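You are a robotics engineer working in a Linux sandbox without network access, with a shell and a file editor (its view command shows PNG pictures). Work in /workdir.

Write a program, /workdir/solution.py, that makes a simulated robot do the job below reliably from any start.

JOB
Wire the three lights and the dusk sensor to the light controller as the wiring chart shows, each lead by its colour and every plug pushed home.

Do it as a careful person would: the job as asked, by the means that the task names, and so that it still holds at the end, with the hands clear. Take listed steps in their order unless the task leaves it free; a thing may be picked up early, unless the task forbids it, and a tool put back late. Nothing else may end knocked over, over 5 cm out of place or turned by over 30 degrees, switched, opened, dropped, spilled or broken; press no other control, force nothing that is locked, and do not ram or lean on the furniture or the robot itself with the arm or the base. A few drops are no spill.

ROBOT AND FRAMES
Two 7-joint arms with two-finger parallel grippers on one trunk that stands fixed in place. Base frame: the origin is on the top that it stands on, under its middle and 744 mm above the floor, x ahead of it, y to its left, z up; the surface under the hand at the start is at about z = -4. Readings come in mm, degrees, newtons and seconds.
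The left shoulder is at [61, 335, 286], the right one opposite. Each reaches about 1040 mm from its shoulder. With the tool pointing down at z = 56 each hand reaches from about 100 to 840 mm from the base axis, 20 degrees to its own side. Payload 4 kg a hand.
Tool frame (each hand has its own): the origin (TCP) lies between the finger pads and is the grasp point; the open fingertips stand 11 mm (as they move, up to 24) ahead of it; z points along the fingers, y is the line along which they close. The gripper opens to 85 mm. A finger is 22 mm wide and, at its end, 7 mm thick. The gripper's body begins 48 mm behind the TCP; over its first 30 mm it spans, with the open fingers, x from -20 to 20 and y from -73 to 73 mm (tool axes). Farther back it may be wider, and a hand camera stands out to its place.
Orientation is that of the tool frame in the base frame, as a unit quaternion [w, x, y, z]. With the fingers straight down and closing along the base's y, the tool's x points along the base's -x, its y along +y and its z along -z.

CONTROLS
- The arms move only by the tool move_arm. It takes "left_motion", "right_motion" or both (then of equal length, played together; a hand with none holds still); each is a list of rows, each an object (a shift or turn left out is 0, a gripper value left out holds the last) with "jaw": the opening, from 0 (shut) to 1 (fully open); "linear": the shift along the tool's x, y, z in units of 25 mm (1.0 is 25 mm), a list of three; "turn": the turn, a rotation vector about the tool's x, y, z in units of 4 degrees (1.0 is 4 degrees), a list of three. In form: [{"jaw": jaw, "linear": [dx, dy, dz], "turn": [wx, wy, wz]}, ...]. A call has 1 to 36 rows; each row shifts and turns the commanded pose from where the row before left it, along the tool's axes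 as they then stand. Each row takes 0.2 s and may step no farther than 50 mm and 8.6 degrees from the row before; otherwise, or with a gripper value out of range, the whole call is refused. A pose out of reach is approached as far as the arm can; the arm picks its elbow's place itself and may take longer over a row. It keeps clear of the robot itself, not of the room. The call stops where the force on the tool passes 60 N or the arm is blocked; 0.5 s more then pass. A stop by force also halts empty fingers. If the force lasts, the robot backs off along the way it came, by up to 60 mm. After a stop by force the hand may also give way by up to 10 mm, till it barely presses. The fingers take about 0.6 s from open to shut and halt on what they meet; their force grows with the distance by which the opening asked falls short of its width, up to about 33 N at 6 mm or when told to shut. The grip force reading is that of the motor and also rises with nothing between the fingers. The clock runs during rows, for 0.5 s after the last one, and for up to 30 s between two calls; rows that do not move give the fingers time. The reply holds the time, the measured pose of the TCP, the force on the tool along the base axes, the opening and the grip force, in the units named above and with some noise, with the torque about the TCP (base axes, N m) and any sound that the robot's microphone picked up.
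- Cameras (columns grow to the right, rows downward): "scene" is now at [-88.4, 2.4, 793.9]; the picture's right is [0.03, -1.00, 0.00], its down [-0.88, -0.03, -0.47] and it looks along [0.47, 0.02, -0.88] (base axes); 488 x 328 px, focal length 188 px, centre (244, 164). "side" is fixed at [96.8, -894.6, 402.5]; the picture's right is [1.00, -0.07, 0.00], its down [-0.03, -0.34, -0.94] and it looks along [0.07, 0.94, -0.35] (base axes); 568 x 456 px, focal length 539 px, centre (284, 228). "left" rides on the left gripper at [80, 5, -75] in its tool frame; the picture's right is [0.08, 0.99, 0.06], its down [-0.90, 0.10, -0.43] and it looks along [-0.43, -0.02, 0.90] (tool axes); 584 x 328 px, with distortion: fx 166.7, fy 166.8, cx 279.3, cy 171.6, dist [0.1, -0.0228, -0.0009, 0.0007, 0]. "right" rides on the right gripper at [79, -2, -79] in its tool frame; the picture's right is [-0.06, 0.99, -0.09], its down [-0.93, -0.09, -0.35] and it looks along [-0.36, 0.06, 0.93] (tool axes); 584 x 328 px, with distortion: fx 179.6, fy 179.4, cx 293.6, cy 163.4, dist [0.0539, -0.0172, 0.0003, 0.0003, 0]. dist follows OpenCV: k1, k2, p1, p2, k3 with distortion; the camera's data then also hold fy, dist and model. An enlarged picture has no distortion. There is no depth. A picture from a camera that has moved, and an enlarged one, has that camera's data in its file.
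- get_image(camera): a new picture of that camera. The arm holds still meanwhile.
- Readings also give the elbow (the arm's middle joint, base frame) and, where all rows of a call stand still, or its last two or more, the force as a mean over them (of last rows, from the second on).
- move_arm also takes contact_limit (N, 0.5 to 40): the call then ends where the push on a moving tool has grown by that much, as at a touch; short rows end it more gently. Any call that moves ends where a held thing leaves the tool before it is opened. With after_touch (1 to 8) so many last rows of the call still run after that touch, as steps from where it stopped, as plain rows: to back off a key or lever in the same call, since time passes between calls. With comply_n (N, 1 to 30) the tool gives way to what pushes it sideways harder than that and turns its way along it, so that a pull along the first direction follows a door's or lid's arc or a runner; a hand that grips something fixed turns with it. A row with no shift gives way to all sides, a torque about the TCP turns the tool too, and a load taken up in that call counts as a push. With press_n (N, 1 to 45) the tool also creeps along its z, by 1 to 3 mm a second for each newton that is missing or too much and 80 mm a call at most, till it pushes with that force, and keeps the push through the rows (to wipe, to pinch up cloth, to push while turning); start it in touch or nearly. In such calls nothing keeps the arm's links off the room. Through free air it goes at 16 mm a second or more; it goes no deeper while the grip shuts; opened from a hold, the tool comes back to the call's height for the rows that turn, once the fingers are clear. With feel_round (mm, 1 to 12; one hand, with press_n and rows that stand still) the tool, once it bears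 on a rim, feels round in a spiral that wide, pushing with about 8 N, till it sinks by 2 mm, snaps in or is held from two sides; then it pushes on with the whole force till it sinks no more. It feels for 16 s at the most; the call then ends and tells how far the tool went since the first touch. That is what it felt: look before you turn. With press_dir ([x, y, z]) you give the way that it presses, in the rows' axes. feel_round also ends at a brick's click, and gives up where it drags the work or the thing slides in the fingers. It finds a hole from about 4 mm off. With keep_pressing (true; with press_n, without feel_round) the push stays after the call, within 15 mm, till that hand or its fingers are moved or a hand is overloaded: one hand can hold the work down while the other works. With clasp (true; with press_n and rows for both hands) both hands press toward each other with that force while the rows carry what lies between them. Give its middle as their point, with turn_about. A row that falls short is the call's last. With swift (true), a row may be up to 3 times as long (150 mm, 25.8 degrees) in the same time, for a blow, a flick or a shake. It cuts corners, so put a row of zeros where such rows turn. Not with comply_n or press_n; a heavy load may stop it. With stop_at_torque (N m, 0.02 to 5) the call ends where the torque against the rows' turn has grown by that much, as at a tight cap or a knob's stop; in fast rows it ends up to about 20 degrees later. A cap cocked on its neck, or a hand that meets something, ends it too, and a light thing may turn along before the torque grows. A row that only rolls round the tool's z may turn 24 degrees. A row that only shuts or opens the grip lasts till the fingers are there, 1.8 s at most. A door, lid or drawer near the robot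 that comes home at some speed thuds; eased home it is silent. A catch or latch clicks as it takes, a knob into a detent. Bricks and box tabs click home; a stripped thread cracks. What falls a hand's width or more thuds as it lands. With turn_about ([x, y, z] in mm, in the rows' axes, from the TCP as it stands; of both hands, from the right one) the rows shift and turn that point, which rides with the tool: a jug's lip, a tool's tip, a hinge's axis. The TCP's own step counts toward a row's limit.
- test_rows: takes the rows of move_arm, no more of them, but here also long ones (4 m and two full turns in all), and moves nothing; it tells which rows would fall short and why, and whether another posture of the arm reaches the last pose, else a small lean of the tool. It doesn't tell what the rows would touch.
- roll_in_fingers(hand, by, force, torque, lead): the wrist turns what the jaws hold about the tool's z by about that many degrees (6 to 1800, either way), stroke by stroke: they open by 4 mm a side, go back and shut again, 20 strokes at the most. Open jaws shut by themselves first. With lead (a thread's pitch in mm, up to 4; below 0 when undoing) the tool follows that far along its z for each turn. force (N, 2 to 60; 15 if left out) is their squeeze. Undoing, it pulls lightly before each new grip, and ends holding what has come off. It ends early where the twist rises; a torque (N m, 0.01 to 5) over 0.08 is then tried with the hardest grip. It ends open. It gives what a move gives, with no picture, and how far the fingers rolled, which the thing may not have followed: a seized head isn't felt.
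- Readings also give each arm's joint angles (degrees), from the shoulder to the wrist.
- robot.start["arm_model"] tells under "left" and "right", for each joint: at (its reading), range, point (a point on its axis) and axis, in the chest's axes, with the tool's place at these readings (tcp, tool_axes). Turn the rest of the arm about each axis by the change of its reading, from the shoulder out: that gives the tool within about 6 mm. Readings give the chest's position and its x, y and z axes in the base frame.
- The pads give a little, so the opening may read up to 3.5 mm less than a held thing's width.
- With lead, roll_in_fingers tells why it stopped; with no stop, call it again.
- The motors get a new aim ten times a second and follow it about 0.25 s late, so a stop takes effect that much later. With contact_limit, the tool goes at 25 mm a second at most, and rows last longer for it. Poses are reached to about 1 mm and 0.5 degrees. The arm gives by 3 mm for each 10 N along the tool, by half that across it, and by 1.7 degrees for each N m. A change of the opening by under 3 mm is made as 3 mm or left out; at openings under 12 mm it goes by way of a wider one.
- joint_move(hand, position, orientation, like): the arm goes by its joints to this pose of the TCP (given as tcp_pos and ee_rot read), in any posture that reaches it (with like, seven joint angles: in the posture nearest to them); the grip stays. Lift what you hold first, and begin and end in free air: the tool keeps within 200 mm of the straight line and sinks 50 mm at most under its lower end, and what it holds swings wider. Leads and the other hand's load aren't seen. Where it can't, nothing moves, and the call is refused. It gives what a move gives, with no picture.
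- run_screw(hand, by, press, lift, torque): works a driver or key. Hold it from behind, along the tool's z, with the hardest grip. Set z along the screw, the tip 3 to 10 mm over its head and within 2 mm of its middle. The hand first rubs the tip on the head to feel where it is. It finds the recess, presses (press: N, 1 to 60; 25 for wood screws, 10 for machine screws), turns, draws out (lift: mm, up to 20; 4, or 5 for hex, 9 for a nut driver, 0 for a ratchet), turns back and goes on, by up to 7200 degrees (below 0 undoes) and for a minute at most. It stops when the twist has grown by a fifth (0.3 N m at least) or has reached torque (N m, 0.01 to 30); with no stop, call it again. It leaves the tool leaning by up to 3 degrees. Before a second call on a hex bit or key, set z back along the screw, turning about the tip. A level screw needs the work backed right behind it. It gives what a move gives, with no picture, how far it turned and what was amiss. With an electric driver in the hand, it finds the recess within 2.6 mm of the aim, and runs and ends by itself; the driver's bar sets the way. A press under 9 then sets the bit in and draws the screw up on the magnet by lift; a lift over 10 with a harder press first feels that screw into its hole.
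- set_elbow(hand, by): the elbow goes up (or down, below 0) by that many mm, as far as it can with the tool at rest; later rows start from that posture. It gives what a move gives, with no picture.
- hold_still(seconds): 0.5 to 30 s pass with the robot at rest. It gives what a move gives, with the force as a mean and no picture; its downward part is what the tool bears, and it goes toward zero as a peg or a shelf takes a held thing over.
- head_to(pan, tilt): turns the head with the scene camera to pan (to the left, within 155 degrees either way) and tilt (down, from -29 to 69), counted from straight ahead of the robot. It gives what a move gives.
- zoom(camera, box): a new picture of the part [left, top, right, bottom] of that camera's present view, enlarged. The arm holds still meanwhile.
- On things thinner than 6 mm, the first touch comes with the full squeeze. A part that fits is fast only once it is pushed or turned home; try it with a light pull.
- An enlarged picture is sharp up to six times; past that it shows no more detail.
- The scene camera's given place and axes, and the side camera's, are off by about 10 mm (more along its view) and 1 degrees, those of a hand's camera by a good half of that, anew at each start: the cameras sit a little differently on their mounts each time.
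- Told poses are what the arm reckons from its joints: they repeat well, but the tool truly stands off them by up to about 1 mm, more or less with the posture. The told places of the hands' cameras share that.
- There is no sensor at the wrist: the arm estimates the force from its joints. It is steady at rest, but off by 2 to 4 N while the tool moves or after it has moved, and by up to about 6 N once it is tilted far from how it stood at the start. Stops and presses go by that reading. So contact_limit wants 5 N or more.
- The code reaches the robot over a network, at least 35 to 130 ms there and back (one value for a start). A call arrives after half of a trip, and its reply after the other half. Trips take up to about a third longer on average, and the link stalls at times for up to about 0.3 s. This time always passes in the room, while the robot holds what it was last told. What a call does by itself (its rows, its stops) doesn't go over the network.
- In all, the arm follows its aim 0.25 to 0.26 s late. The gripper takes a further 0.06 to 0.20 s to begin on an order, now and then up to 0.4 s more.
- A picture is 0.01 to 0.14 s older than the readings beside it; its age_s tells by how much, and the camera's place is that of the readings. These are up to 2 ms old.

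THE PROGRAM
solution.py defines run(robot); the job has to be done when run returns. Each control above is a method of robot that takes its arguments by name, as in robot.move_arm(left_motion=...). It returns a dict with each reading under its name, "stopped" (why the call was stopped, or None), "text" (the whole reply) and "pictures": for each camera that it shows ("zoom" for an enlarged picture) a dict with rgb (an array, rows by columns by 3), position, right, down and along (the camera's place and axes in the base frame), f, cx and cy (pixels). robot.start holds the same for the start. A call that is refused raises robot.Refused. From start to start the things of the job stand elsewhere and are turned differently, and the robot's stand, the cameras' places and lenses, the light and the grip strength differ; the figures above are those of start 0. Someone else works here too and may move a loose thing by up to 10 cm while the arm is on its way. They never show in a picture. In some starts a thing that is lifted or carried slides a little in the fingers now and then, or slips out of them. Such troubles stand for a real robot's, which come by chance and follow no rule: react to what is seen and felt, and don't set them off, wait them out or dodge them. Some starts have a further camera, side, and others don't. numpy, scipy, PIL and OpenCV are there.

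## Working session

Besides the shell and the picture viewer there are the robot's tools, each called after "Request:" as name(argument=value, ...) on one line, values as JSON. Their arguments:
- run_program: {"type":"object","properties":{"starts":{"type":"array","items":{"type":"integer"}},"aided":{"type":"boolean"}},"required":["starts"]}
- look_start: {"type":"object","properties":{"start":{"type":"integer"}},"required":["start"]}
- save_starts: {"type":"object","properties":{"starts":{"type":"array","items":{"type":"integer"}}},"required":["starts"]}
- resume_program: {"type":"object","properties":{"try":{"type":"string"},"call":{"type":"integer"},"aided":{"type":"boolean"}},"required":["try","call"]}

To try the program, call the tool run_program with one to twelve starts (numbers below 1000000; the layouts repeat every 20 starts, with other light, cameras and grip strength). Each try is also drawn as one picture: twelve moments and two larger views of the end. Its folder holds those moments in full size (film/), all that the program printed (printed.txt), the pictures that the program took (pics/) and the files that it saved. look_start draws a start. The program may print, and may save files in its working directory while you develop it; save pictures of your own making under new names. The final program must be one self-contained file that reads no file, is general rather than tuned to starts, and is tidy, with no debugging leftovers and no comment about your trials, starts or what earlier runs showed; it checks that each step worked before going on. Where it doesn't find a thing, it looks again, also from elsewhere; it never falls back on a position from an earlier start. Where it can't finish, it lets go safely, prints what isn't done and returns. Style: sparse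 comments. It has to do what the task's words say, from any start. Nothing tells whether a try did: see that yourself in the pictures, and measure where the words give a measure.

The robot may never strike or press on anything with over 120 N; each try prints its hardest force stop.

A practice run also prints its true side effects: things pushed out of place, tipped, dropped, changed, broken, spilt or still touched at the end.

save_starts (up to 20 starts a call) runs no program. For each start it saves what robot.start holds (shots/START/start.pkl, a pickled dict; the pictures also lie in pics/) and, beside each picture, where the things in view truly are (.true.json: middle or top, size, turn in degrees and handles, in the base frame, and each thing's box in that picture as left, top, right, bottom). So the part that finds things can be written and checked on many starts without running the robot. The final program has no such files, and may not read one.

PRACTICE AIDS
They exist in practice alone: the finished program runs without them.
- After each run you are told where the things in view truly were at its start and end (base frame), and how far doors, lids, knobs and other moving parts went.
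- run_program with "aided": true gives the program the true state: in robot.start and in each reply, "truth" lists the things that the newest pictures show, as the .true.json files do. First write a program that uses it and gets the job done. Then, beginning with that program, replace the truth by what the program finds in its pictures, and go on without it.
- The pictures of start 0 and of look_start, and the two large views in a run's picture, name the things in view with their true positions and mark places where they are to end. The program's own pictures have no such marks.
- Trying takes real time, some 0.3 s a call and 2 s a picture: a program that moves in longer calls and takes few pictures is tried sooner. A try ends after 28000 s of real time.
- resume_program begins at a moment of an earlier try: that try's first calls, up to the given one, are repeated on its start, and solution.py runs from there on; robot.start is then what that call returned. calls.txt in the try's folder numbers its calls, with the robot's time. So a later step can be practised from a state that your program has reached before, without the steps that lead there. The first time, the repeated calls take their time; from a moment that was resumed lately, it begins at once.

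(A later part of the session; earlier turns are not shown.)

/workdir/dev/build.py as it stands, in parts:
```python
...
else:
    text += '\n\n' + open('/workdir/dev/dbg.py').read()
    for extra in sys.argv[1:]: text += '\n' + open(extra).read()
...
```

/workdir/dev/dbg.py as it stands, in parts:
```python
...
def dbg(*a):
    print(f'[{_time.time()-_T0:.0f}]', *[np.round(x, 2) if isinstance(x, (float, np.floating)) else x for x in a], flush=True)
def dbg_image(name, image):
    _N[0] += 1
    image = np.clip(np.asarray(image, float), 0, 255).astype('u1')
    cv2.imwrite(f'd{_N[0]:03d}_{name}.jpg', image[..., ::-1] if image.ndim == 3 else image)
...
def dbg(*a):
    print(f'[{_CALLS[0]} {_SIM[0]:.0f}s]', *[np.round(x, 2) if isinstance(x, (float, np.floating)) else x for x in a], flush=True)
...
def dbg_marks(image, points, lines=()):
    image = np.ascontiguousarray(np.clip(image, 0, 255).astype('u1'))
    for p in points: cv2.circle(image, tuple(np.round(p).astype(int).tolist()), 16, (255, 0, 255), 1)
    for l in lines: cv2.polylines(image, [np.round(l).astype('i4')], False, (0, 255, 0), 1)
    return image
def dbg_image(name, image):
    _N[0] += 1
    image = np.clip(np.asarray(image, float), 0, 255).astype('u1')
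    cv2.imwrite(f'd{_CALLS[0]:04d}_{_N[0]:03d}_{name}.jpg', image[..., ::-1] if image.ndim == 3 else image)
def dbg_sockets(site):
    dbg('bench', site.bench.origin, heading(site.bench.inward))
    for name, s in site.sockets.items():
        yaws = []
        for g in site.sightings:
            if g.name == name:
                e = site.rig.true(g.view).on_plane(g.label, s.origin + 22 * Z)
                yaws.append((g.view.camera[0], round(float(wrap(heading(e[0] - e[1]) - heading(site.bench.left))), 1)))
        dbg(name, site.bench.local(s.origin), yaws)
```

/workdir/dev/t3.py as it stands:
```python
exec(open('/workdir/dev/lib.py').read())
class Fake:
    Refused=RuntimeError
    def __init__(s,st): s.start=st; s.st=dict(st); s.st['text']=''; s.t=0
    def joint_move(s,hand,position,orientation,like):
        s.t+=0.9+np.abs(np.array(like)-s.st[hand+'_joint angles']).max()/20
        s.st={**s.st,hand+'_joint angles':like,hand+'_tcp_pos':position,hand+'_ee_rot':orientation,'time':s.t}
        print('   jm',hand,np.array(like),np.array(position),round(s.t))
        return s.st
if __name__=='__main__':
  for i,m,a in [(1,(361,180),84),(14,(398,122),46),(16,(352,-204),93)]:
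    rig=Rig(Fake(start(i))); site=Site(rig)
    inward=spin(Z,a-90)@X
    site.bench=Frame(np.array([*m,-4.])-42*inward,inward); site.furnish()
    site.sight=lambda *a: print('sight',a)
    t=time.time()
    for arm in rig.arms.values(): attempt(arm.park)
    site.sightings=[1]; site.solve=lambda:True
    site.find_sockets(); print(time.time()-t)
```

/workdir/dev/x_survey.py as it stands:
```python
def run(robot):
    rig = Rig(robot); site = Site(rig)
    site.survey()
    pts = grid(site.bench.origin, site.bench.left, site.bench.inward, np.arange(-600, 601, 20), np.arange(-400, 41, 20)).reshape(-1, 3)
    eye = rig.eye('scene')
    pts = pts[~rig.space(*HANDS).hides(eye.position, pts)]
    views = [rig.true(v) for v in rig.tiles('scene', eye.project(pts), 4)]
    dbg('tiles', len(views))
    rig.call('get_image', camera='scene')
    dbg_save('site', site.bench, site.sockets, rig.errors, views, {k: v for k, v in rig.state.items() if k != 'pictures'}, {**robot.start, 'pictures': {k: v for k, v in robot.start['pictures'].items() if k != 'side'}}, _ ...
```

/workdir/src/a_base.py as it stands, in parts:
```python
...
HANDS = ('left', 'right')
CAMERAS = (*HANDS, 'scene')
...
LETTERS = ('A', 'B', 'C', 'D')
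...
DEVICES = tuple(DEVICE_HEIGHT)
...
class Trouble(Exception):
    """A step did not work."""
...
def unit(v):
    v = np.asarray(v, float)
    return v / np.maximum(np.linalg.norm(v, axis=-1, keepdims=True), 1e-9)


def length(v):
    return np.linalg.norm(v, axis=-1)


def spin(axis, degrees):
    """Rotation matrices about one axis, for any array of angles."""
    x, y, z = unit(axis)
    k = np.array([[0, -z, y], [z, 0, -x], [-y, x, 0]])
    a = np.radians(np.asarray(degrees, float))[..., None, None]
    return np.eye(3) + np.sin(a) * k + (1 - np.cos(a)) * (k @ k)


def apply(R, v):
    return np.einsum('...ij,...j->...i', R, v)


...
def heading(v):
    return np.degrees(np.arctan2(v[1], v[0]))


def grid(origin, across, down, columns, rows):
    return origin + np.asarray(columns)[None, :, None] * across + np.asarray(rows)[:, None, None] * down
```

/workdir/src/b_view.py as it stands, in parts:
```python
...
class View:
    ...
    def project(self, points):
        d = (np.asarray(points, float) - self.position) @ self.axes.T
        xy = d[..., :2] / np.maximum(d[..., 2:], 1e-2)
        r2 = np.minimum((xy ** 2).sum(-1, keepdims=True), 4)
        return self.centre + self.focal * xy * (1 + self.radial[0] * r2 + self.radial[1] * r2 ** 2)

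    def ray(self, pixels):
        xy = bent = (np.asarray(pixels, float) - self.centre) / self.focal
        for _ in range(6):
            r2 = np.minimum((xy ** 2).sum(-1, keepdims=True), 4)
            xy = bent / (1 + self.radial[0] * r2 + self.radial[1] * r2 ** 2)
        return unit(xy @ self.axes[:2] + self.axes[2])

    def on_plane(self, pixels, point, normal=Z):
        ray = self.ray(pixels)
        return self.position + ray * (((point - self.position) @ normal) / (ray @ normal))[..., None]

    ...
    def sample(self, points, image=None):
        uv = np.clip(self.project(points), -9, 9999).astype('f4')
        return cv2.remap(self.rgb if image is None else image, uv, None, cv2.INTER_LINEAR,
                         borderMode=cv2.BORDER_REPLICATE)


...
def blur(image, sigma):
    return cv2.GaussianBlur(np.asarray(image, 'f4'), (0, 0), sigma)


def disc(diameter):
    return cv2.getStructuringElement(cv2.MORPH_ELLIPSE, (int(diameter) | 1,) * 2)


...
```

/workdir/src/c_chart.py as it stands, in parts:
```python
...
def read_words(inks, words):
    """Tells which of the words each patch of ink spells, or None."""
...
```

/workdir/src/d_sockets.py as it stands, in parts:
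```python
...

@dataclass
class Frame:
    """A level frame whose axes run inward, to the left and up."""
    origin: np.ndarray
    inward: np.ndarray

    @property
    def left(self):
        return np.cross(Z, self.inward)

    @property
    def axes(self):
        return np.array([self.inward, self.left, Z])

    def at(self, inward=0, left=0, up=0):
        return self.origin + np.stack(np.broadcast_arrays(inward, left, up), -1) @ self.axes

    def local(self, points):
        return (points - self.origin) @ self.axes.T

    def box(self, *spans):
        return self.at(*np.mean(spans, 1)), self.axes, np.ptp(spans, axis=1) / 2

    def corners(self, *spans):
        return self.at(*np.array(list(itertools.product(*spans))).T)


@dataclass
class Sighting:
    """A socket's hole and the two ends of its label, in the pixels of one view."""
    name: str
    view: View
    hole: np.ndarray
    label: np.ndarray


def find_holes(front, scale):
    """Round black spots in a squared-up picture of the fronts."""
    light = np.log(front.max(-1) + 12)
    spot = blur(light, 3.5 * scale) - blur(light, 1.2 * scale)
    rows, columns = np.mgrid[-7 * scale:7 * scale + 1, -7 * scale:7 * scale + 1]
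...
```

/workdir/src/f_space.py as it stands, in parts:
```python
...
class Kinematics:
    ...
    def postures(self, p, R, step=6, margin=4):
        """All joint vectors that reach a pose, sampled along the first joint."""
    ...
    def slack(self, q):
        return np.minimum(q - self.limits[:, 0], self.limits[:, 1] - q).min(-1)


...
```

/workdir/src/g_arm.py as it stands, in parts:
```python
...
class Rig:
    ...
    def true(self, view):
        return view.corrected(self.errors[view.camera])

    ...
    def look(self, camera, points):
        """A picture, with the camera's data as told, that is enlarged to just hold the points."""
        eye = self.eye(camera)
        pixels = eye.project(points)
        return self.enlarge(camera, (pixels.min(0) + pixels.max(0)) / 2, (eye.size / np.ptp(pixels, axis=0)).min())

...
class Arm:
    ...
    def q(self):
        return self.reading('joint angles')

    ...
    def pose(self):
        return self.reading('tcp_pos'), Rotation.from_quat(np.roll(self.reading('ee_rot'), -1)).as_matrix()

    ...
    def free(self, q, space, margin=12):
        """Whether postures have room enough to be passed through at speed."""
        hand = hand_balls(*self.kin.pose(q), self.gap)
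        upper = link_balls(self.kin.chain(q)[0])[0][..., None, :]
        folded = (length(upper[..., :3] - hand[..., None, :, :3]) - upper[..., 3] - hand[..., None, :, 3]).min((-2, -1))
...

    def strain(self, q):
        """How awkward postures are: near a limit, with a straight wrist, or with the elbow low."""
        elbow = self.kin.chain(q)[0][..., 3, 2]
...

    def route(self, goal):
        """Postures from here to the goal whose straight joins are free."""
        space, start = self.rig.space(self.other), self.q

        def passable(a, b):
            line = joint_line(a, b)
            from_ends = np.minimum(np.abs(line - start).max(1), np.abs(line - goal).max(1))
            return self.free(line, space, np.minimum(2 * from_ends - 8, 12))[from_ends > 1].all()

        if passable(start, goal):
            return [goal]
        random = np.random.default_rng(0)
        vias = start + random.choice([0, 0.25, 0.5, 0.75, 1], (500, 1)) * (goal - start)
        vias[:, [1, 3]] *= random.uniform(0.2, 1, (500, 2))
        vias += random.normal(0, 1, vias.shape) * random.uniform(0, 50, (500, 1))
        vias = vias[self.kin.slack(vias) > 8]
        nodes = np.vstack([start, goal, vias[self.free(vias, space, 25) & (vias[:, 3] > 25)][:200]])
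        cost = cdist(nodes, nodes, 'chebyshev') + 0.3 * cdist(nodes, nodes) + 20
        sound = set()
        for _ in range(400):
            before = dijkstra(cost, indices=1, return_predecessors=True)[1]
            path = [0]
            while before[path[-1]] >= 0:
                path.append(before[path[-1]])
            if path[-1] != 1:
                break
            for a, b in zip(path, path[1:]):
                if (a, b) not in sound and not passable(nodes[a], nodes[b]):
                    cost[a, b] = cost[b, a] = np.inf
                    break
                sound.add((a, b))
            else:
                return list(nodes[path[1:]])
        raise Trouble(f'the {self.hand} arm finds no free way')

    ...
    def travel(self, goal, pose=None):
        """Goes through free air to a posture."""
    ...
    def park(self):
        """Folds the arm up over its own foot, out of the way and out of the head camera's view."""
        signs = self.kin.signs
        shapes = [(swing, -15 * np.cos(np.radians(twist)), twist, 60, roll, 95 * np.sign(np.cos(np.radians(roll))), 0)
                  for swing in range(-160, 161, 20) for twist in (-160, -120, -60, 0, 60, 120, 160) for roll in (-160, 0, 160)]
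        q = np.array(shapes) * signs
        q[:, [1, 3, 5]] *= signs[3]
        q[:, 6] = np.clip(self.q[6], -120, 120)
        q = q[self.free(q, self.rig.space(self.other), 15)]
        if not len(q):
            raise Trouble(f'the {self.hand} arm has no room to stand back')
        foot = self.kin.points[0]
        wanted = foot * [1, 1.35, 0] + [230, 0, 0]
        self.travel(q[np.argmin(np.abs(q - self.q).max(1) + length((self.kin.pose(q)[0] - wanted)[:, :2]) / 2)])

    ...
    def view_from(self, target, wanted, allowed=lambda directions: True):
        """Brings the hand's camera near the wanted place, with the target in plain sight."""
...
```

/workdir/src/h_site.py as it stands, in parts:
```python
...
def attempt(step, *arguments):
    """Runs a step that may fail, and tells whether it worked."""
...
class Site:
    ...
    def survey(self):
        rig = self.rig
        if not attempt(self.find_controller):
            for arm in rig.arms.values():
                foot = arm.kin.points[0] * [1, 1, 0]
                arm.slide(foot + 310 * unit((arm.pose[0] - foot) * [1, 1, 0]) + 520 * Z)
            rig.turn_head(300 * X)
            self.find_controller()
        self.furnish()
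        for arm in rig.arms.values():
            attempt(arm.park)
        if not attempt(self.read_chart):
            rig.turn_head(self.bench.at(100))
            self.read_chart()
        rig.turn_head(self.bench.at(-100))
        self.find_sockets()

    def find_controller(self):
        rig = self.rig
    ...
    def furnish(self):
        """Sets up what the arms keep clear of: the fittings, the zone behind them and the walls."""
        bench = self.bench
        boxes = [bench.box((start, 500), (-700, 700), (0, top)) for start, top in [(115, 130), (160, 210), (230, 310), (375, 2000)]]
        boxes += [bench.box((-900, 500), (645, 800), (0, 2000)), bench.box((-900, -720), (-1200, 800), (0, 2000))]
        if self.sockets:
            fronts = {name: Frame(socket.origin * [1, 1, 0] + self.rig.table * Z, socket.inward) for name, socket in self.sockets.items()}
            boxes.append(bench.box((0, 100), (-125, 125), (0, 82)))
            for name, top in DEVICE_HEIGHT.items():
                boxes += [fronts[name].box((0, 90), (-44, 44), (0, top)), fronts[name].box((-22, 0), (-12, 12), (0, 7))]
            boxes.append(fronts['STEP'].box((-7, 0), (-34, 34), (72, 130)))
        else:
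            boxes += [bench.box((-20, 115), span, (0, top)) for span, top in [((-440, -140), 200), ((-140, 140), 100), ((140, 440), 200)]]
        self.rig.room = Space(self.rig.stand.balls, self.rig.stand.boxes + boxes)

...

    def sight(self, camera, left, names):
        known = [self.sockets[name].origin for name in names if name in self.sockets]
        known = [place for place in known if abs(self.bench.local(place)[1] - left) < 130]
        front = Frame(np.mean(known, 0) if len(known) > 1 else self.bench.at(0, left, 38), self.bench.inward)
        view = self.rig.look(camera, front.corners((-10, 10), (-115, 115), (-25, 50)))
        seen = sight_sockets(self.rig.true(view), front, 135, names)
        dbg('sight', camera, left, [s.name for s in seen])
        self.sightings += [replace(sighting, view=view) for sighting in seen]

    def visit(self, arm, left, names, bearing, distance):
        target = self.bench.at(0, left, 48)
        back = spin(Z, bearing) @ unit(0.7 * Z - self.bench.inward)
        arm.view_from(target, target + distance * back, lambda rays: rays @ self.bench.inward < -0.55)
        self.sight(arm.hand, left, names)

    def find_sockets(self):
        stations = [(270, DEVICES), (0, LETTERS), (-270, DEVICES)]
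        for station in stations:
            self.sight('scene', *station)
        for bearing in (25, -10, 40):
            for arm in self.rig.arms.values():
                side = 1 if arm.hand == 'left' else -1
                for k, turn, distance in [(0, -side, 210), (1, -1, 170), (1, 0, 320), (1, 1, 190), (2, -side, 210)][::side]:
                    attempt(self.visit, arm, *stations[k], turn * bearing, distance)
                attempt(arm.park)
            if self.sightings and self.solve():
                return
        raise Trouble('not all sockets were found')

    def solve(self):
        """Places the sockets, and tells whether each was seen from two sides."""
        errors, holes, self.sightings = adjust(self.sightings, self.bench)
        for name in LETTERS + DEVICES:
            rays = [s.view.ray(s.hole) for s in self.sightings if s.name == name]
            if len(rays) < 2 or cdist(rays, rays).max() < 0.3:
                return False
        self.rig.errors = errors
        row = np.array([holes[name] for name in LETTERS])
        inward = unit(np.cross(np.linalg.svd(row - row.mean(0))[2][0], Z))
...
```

View /workdir/dev/m.png

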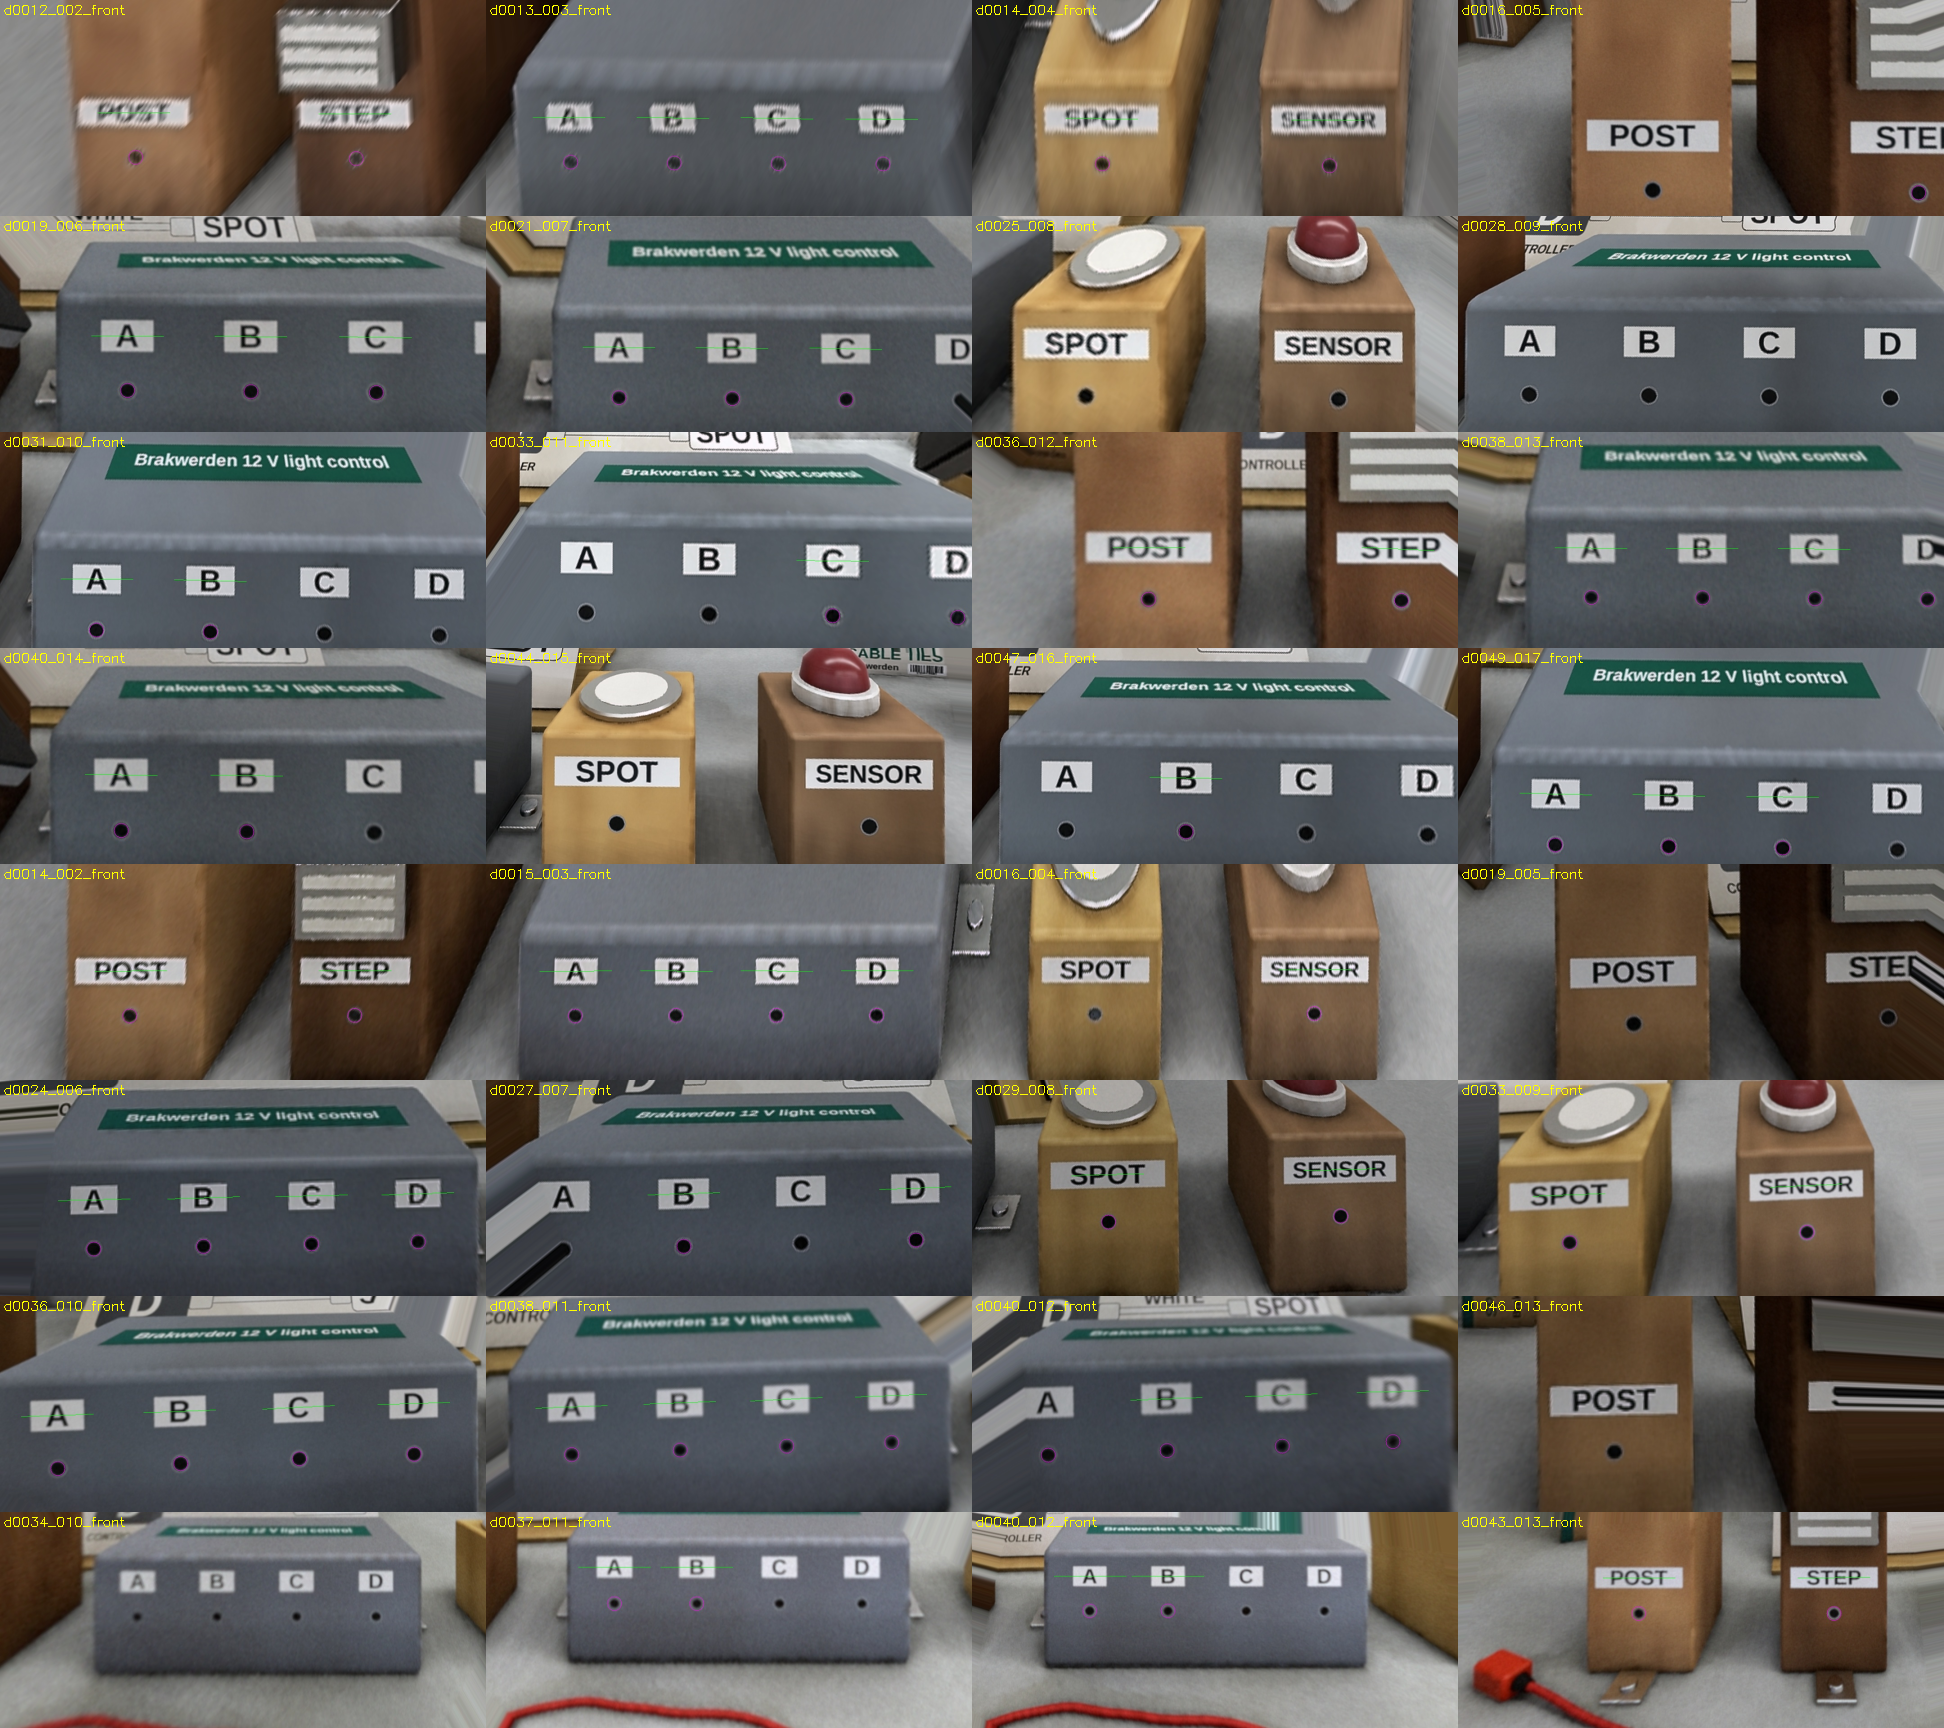

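```bash
cd /workdir && python3 - <<'EOF'
s=open('/workdir/src/d_sockets.py').read()
a=s.index('@dataclass\nclass Sighting')
s=s[:a]+'''@dataclass
class Sighting:
    """A socket's hole in the pixels of one view."""
    name: str
    view: View
    hole: np.ndarray


def find_holes(front, scale):
    """Round black spots in a squared-up picture of the fronts."""
    light = np.log(front.max(-1) + 12)
    spot = blur(light, 3.5 * scale) - blur(light, 1.4 * scale)
    rows, columns = np.mgrid[-8 * scale:8 * scale + 1, -8 * scale:8 * scale + 1]
    radius = np.hypot(rows, columns) / scale
    holes = []
    for row, column in np.argwhere((spot == ndimage.maximum_filter(spot, 8 * scale)) & (spot > 0.13)):
        patch = np.exp(cv2.getRectSubPix(light, radius.shape, (float(column), float(row))))
        core, ring = np.median(patch[radius < 1.5]), np.percentile(patch[(radius > 6) & (radius < 8)], [3, 50, 97])
        dark = (patch <= (core + ring[1]) / 2) & (radius < 6)
        size = np.sqrt(dark.sum() / np.pi) / scale
        if 1.6 < size < 5 and ring[2] - ring[0] < 0.7 * (ring[1] - core):
            pixels = np.column_stack([columns[dark], rows[dark]])
            if length(pixels - pixels.mean(0)).max() / scale < 1.2 * size + 0.5:
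                holes.append(pixels.mean(0) + [column, row])
    return holes


def label_ink(front, hole, scale):
    """The lettering on the white label over a hole, or None."""
    pale = blur(front.min(-1), 0.7)
    column, row = hole.astype(int)
    near = np.s_[max(row - 32 * scale, 0):max(row - 14 * scale, 1), max(column - 10 * scale, 0):column + 10 * scale]
    paper, paint = np.percentile(pale[near], 88), pale[max(row - 7 * scale, 0), column]
    if paper < 1.3 * paint:
        return None
    white = ndimage.binary_fill_holes(cv2.morphologyEx((pale > (paper + paint) / 2).astype('u1'), cv2.MORPH_CLOSE, disc(3)))
    patches = ndimage.label(cv2.morphologyEx(white.astype('u1'), cv2.MORPH_OPEN, np.ones((6 * scale + 1,) * 2)))[0]
    if not patches[near].any():
        return None
    label = patches == np.bincount(patches[near].ravel())[1:].argmax() + 1
    pixels = np.argwhere(label)[:, ::-1]
    wide, tall = np.ptp(pixels, axis=0) / scale
    if not (14 < wide < 85 and 9 < tall < 26 and abs(pixels[:, 0].mean() - column) < 2.5 * scale):
        return None
    return ndimage.binary_erosion(label, iterations=scale) & (pale < 0.6 * paper)


def sight_sockets(view, front, reach, names):
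    """Name and pixel of each labelled socket that lies about in the plane of a front."""
    scale = 4
    points = grid(front.origin, -front.left, -Z, np.arange(-reach, reach, 1 / scale), np.arange(-75, 55, 1 / scale))
    picture = view.sample(points)
    holes = [hole for hole in find_holes(picture, scale) if (hole > 0).all() and (hole < picture.shape[1::-1]).all()]
    found = [(hole, ink) for hole in holes if (ink := label_ink(picture, hole, scale)) is not None]
    dbg_image('front', dbg_marks(picture, [f[0] for f in found]))
    if not 0 < len(found) <= len(names):
        return []
    return [(word, view.project(points[0, 0] - hole @ np.array([front.left, Z]) / scale))
            for word, (hole, _) in zip(read_words([ink for _, ink in found], names), found) if word]


def adjust(sightings, bench):
    """Solves for the plane of the fronts, the holes in it and each camera's mounting error."""
    names = sorted({s.name for s in sightings})
    which = [names.index(s.name) for s in sightings]
    cameras = [CAMERAS.index(s.view.camera) for s in sightings]
    axes, eyes = np.array([s.view.axes for s in sightings]), np.array([s.view.position for s in sightings])
    rays = apply(axes, np.array([s.view.ray(s.hole) for s in sightings]))
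    first = {s.name: bench.local(s.view.on_plane(s.hole, bench.origin, bench.inward))[1] for s in sightings}
    guess = np.concatenate([np.zeros(20), *[(first[name], 40) for name in names]])
    doubt = np.concatenate([np.repeat([5, 0.6, 5, 0.6, 12, 1], 3), [30, 3], np.tile([100, 20], len(names))])

    def unpack(x):
        front = Frame(bench.at(x[18]), spin(Z, x[19]) @ bench.inward)
        return x[:18].reshape(3, 6), front, front.at(0, x[20::2], x[21::2])

    def misses(x):
        errors, _, holes = unpack(x)
        seen = apply(axes, holes[which] - eyes) - errors[cameras, :3]
        return np.cross(rays, Rotation.from_rotvec(errors[cameras, 3:], degrees=True).apply(seen))

    x = guess
    for loss in ('linear', 'soft_l1'):
        x = least_squares(lambda x: np.append(misses(x) / 0.3, (x - guess) / doubt), x, loss=loss, f_scale=3, x_scale=doubt).x
    miss = length(misses(x))
    if miss.max() > 2:
        dbg('outlier', sightings[miss.argmax()].name, miss.max())
        return adjust([s for k, s in enumerate(sightings) if k != miss.argmax()], bench)
    errors, front, holes = unpack(x)
    return dict(zip(CAMERAS, errors)), front, dict(zip(names, holes)), sightings
'''
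open('/workdir/src/d_sockets.py','w').write(s)

s=open('/workdir/src/h_site.py').read()
a=s.index('    def sight(self')
s=s[:a]+'''    def sight(self, camera, left, names):
        front = Frame(self.bench.at(0, left, 40), self.bench.inward)
        view = self.rig.look(camera, front.corners((-15, 15), (-120, 120), (-25, 50)))
        seen = sight_sockets(self.rig.true(view), front, 145, names)
        dbg('sight', camera, left, [name for name, _ in seen])
        if seen:
            self.sightings += [Sighting(name, view, hole) for name, hole in seen]
            self.rig.errors, front, holes, self.sightings = adjust(self.sightings, self.bench)
            self.sockets = {name: Frame(hole, front.inward) for name, hole in holes.items()}
            middle = front.local(holes['A'] / 2 + holes['D'] / 2)[1] if {'A', 'D'} <= set(holes) else 0
            self.bench = Frame(front.at(0, middle), front.inward)

    def visit(self, arm, left, names, bearing, distance):
        target = self.bench.at(0, left, 48)
        back = spin(Z, bearing) @ unit(0.8 * Z - self.bench.inward)
        arm.view_from(target, target + distance * back, lambda rays: rays @ self.bench.inward < -0.45)
        self.sight(arm.hand, left, names)

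    def sure(self):
        """Whether each socket was seen twice and each hand's camera has seen enough to be set right."""
        names, cameras = [s.name for s in self.sightings], [s.view.camera for s in self.sightings]
        return min(map(names.count, LETTERS + DEVICES)) >= 2 and min(map(cameras.count, HANDS)) >= 6

    def find_sockets(self):
        stations = [(260, DEVICES), (0, LETTERS), (-260, DEVICES)]
        for station in stations:
            self.sight('scene', *station)
        for bearing, (side, hand) in itertools.product((25, -10, 45), zip((1, -1), HANDS)):
            if self.sure():
                break
            arm = self.rig.arms[hand]
            for k, turn, distance in [(0, -side, 240), (1, 0, 330), (1, side, 200), (1, -side, 170), (2, -side, 220)]:
                attempt(self.visit, arm, *stations[::side][k], turn * bearing, distance)
            attempt(arm.park)
        if len(self.sockets) < 8:
            raise Trouble('not all sockets were found')
        dbg_sockets(self)
'''
s=s.replace("        self.find_sockets()\n","        self.find_sockets()\n        self.furnish()\n")
s=s.replace("bench.box((-20, 115), span","bench.box((-30, 115), span")
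open('/workdir/src/h_site.py','w').write(s)

s=open('/workdir/src/g_arm.py').read()
s=s.replace('''    def route(self, goal):''','''    def above(self, q):
        """Postures that raise the tool step by step from a posture."""
        p, R = self.kin.pose(q)
        steps = [q]
        for rise in (50, 110, 180, 260, 340):
            options = self.kin.postures(p + rise * Z, R)
            if len(options):
                steps.append(options[np.argmin(length(options - steps[-1]) + self.strain(options))])
        return np.array(steps)[1:]

    def route(self, goal):''')
s=s.replace('''        vias = start + random.choice([0, 0.25, 0.5, 0.75, 1], (500, 1)) * (goal - start)
        vias[:, [1, 3]] *= random.uniform(0.2, 1, (500, 2))
        vias += random.normal(0, 1, vias.shape) * random.uniform(0, 50, (500, 1))
        vias = vias[self.kin.slack(vias) > 8]
        nodes = np.vstack([start, goal, vias[self.free(vias, space, 25) & (vias[:, 3] > 25)][:200]])
        cost = cdist(nodes, nodes, 'chebyshev') + 0.3 * cdist(nodes, nodes) + 20
        sound = set()
        for _ in range(400):
            before = dijkstra(cost, indices=1, return_predecessors=True)[1]
            path = [0]
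            while before[path[-1]] >= 0:
                path.append(before[path[-1]])
            if path[-1] != 1:
                break
            for a, b in zip(path, path[1:]):
                if (a, b) not in sound and not passable(nodes[a], nodes[b]):
                    cost[a, b] = cost[b, a] = np.inf
                    break
''','''        vias = start + random.choice([0, 0.25, 0.5, 0.75, 1], (300, 1)) * (goal - start)
        vias[:, [1, 3]] *= random.uniform(0.2, 1, (300, 2))
        vias += random.normal(0, 1, vias.shape) * random.uniform(0, 50, (300, 1))
        vias = np.vstack([self.above(start), self.above(goal), vias[(self.kin.slack(vias) > 8) & (vias[:, 3] > 25)]])
        nodes = np.vstack([start, goal, vias[self.free(vias, space, 14)][:120]])
        cost = cdist(nodes, nodes, 'chebyshev') + 0.3 * cdist(nodes, nodes) + 20
        sound = set()
        for _ in range(250):
            path = way_back(dijkstra(cost, indices=1, return_predecessors=True)[1], 0)
            if path[-1] != 1:
                break
            for a, b in zip(path, path[1:]):
                if (a, b) not in sound and not passable(nodes[a], nodes[b]):
                    alike = np.outer(*np.exp(-cdist(nodes[[a, b]], nodes) / 60))
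                    cost += 30 * (alike + alike.T)
                    cost[a, b] = cost[b, a] = np.inf
                    break
''')
s=s.replace("""        self.travel(q[np.argmin(np.abs(q - self.q).max(1) + length((self.kin.pose(q)[0] - wanted)[:, :2]) / 2)])""",
"""        cost = np.abs(q - self.q).max(1) + length((self.kin.pose(q)[0] - wanted)[:, :2]) / 2 + np.abs(q[:, [2, 4]]).sum(1) / 2
        self.travel(q[cost.argmin()])""")
open('/workdir/src/g_arm.py','w').write(s)
s=open('/workdir/src/a_base.py').read().rstrip('\n')
s+='''


def way_back(before, node):
    path = [node]
    while before[path[-1]] >= 0:
        path.append(before[path[-1]])
    return path
'''
open('/workdir/src/a_base.py','w').write(s)
s=open('/workdir/dev/dbg.py').read()
s=s[:s.index('def dbg_sockets')]+'''def dbg_sockets(site):
    dbg('bench', site.bench.origin, heading(site.bench.inward), site.rig.errors)
    dbg({name: (site.bench.local(s.origin)[1:], ''.join(g.view.camera[0] for g in site.sightings if g.name == name)) for name, s in site.sockets.items()})
if '_f' not in globals():
    import builtins as _b
    def print(*a, flush=True):
        with open('log.txt', 'a') as f: _b.print(*a, file=f)
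'''
open('/workdir/dev/dbg.py','w').write(s)
s=open('/workdir/dev/t3.py').read()
s=s.replace("site.sightings=[1]; site.solve=lambda:True","n=[0]; site.sure=lambda:(n.append(0),len(n)>3)[1]; site.sockets={i:site.bench for i in range(8)}; dbg_sockets=lambda s:0")
open('/workdir/dev/t3.py','w').write(s)
EOF
python3 dev/t3.py | grep -v jm | cut -c1-30 | tr '\n' ';'; python3 dev/build.py dev/x_survey.py;  python3 dev/mont.py 4 1 runs/010_start200/pics/00[89]_zoom.png runs/010_start200/pics/01[23]_zoom.png runs/010*/*chart.jpg
```

```text
sight ('scene', 260, ('POST', ;sight ('scene', 0, ('A', 'B', ;sight ('scene', -260, ('POST',;sight ('left', 260, ('POST', ';sight ('left', 0, ('A', 'B', ';sight ('left', 0, ('A', 'B', ';the left hand finds no place t;sight ('left', -260, ('POST', ;the right arm finds no free wa;sight ('right', -260, ('POST',;sight ('right', 0, ('A', 'B', ;the right arm finds no free wa;the right arm finds no free wa;the right arm finds no free wa;the right hand finds no place ;the right arm finds no free wa;the right arm finds no free wa;the right arm finds no free wa;the right hand finds no place ;the right hand finds no place ;the right arm finds no free wa;10.239132642745972;sight ('scene', 260, ('POST', ;sight ('scene', 0, ('A', 'B', ;sight ('scene', -260, ('POST',;sight ('left', 260, ('POST', ';sight ('left', 0, ('A', 'B', ';the left hand finds no place t;the left hand finds no place t;the left hand finds no place t;sight ('right', -260, ('POST',;the right hand finds no place ;sight ('right', 0, ('A', 'B', ;sight ('right', 0, ('A', 'B', ;the right hand finds no place ;1.3965306282043457;sight ('scene', 260, ('POST', ;sight ('scene', 0, ('A', 'B', ;sight ('scene', -260, ('POST',;sight ('left', 260, ('POST', ';sight ('left', 0, ('A', 'B', ';sight ('left',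 0, ('A', 'B', ';sight ('left', 0, ('A', 'B', ';the left hand finds no place t;sight ('right', -260, ('POST',;sight ('right', 0, ('A', 'B', ;the right hand finds no place ;the right hand finds no place ;sight ('right', 260, ('POST', ;1.5438368320465088;987 lines
```

View /workdir/dev/m.png

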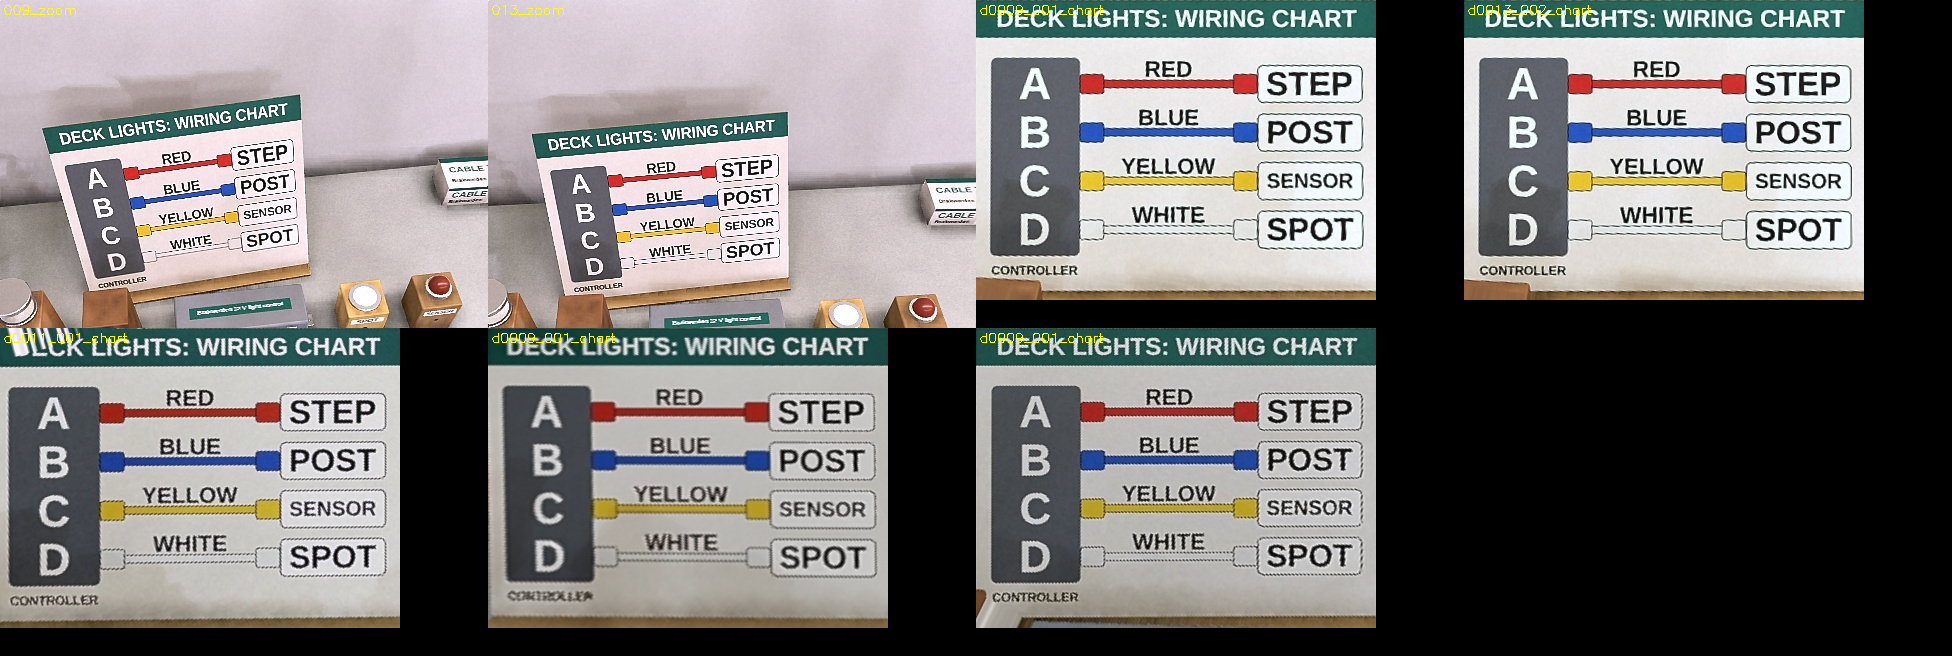

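```bash
cd /workdir && head -8 runs/010_start200/printed.txt | cut -c1-220; python3 dev/t3.py | grep -v '> joint' | head -32 | cut -c1-120
```

```text
[5 0s] strips [(np.float64(0.9761909863182583), array([354.7, -25.9,  72. ]), array([ 0., -1.,  0.]))]
[9 6s] words ('A', 'B', 'C', 'D') [[0.91, -0.32, -0.27, -0.39], [-0.19, 0.82, 0.56, 0.66], [-0.27, 0.33, 0.9, 0.43], [-0.33, 0.6, 0.56, 0.9]]
[9 6s] words ('POST', 'STEP', 'SPOT', 'SENSOR') [[0.09, 0.85, 0.32, 0.27], [0.12, 0.12, 0.2, 0.02], [-0.12, 0.18, -0.07, 0.85], [0.39, 0.28, 0.9, 0.0]]
the chart cannot be read
[13 8s] words ('A', 'B', 'C', 'D') [[0.92, -0.27, -0.27, -0.38], [-0.15, 0.81, 0.56, 0.63], [-0.29, 0.4, 0.94, 0.56], [-0.38, 0.66, 0.61, 0.92]]
[13 8s] words ('POST', 'STEP', 'SPOT', 'SENSOR') [[0.11, 0.9, 0.33, 0.29], [0.94, 0.02, 0.44, -0.06], [-0.17, 0.13, -0.17, 0.77], [0.37, 0.29, 0.92, -0.02]]
chart: {'red': ('A', 'STEP'), 'blue': ('B', 'POST'), 'yellow': ('C', 'SENSOR'), 'white': ('D', 'SPOT')}
[16 9s] words ('POST', 'STEP', 'SPOT', 'SENSOR') [[0.93, 0.02, 0.44, -0.08], [0.05, 0.89, 0.3, 0.29]]
   jm left [ -20.  -15.    0.   60.    0.   95. -120.] [353.9 435.7 677.5] 3
   jm right [-20. -15.  -0.  60.  -0.  95. 120.] [ 353.8 -435.5  677.4] 7
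sight ('scene', 260, ('POST', 'STEP', 'SPOT', 'SENSOR'))
sight ('scene', 0, ('A', 'B', 'C', 'D'))
sight ('scene', -260, ('POST', 'STEP', 'SPOT', 'SENSOR'))
   jm left [ -96.    28.7    5.8  136.   -51.4   61.1 -110.2] [231.5 529.8 152.3] 12
sight ('left', 260, ('POST', 'STEP', 'SPOT', 'SENSOR'))
   jm left [ -83.1   11.4  -20.3  112.1  -74.2   33.4 -105.9] [443.1 730.8 362.3] 14
   jm left [ -70.2   -5.9  -46.5   88.2  -97.     5.8 -101.6] [619.3 499.6 769.2] 16
   jm left [ -38.1  -13.9  -79.7  112.4 -123.5  -25.1  -83. ] [479.2  43.  455.1] 19
   jm left [  -6.   -21.9 -112.9  136.6 -150.1  -56.   -64.4] [147.9 145.3 220.7] 21
sight ('left', 0, ('A', 'B', 'C', 'D'))
   jm left [  -6.   -43.3 -121.6  132.1 -163.1  -59.2 -132.3] [107.8 158.6 197.2] 26
sight ('left', 0, ('A', 'B', 'C', 'D'))
the left hand finds no place to look from
   jm left [  28.2  -22.6  -48.9  118.8 -138.   -86.1 -158.1] [257.7 225.3 442.1] 30
   jm left [  74.    45.3  -42.9  102.5 -109.9  -85.8  -82.2] [ 194.9 -115.1  164.6] 35
sight ('left', -260, ('POST', 'STEP', 'SPOT', 'SENSOR'))
   jm left [  47.6  -18.6  -31.2   94.5 -164.1  -93.8  -38.5] [160.4 122.1 468.1] 39
   jm left [  -0.   -15.     0.    60.  -160.   -95.   -82.2] [358.9 434.9 690.6] 42
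the right arm finds no free way
   jm right [-22.2 -39.   17.3  27.2  28.9 104.2 123.1] [-121.8 -514.6  865.3] 45
   jm right [  9.9 -39.5 -25.8  60.2  28.9 103.4  78.1] [ 138.7 -298.2  759.3] 48
   jm right [ 42.  -40.  -69.   93.2  29.  102.6  33.2] [   4.9 -168.4  529. ] 51
   jm right [  16.   -47.4 -129.2  126.1   13.9   66.9  -19.9] [   4.9 -168.6  189.1] 55
sight ('right', -260, ('POST', 'STEP', 'SPOT', 'SENSOR'))
   jm right [  -5.3  -25.8 -120.1   87.4   -1.8   59.3  -51. ] [-214.7   93.4  331.1] 58
   jm right [ -44.   -53.3 -137.8   89.7   24.7   61.3  -61.1] [ 99.5 152.9 169.5] 61
sight ('right', 0, ('A', 'B', 'C', 'D'))
the right arm finds no free way
the right arm finds no free way
the right arm finds no free way
```

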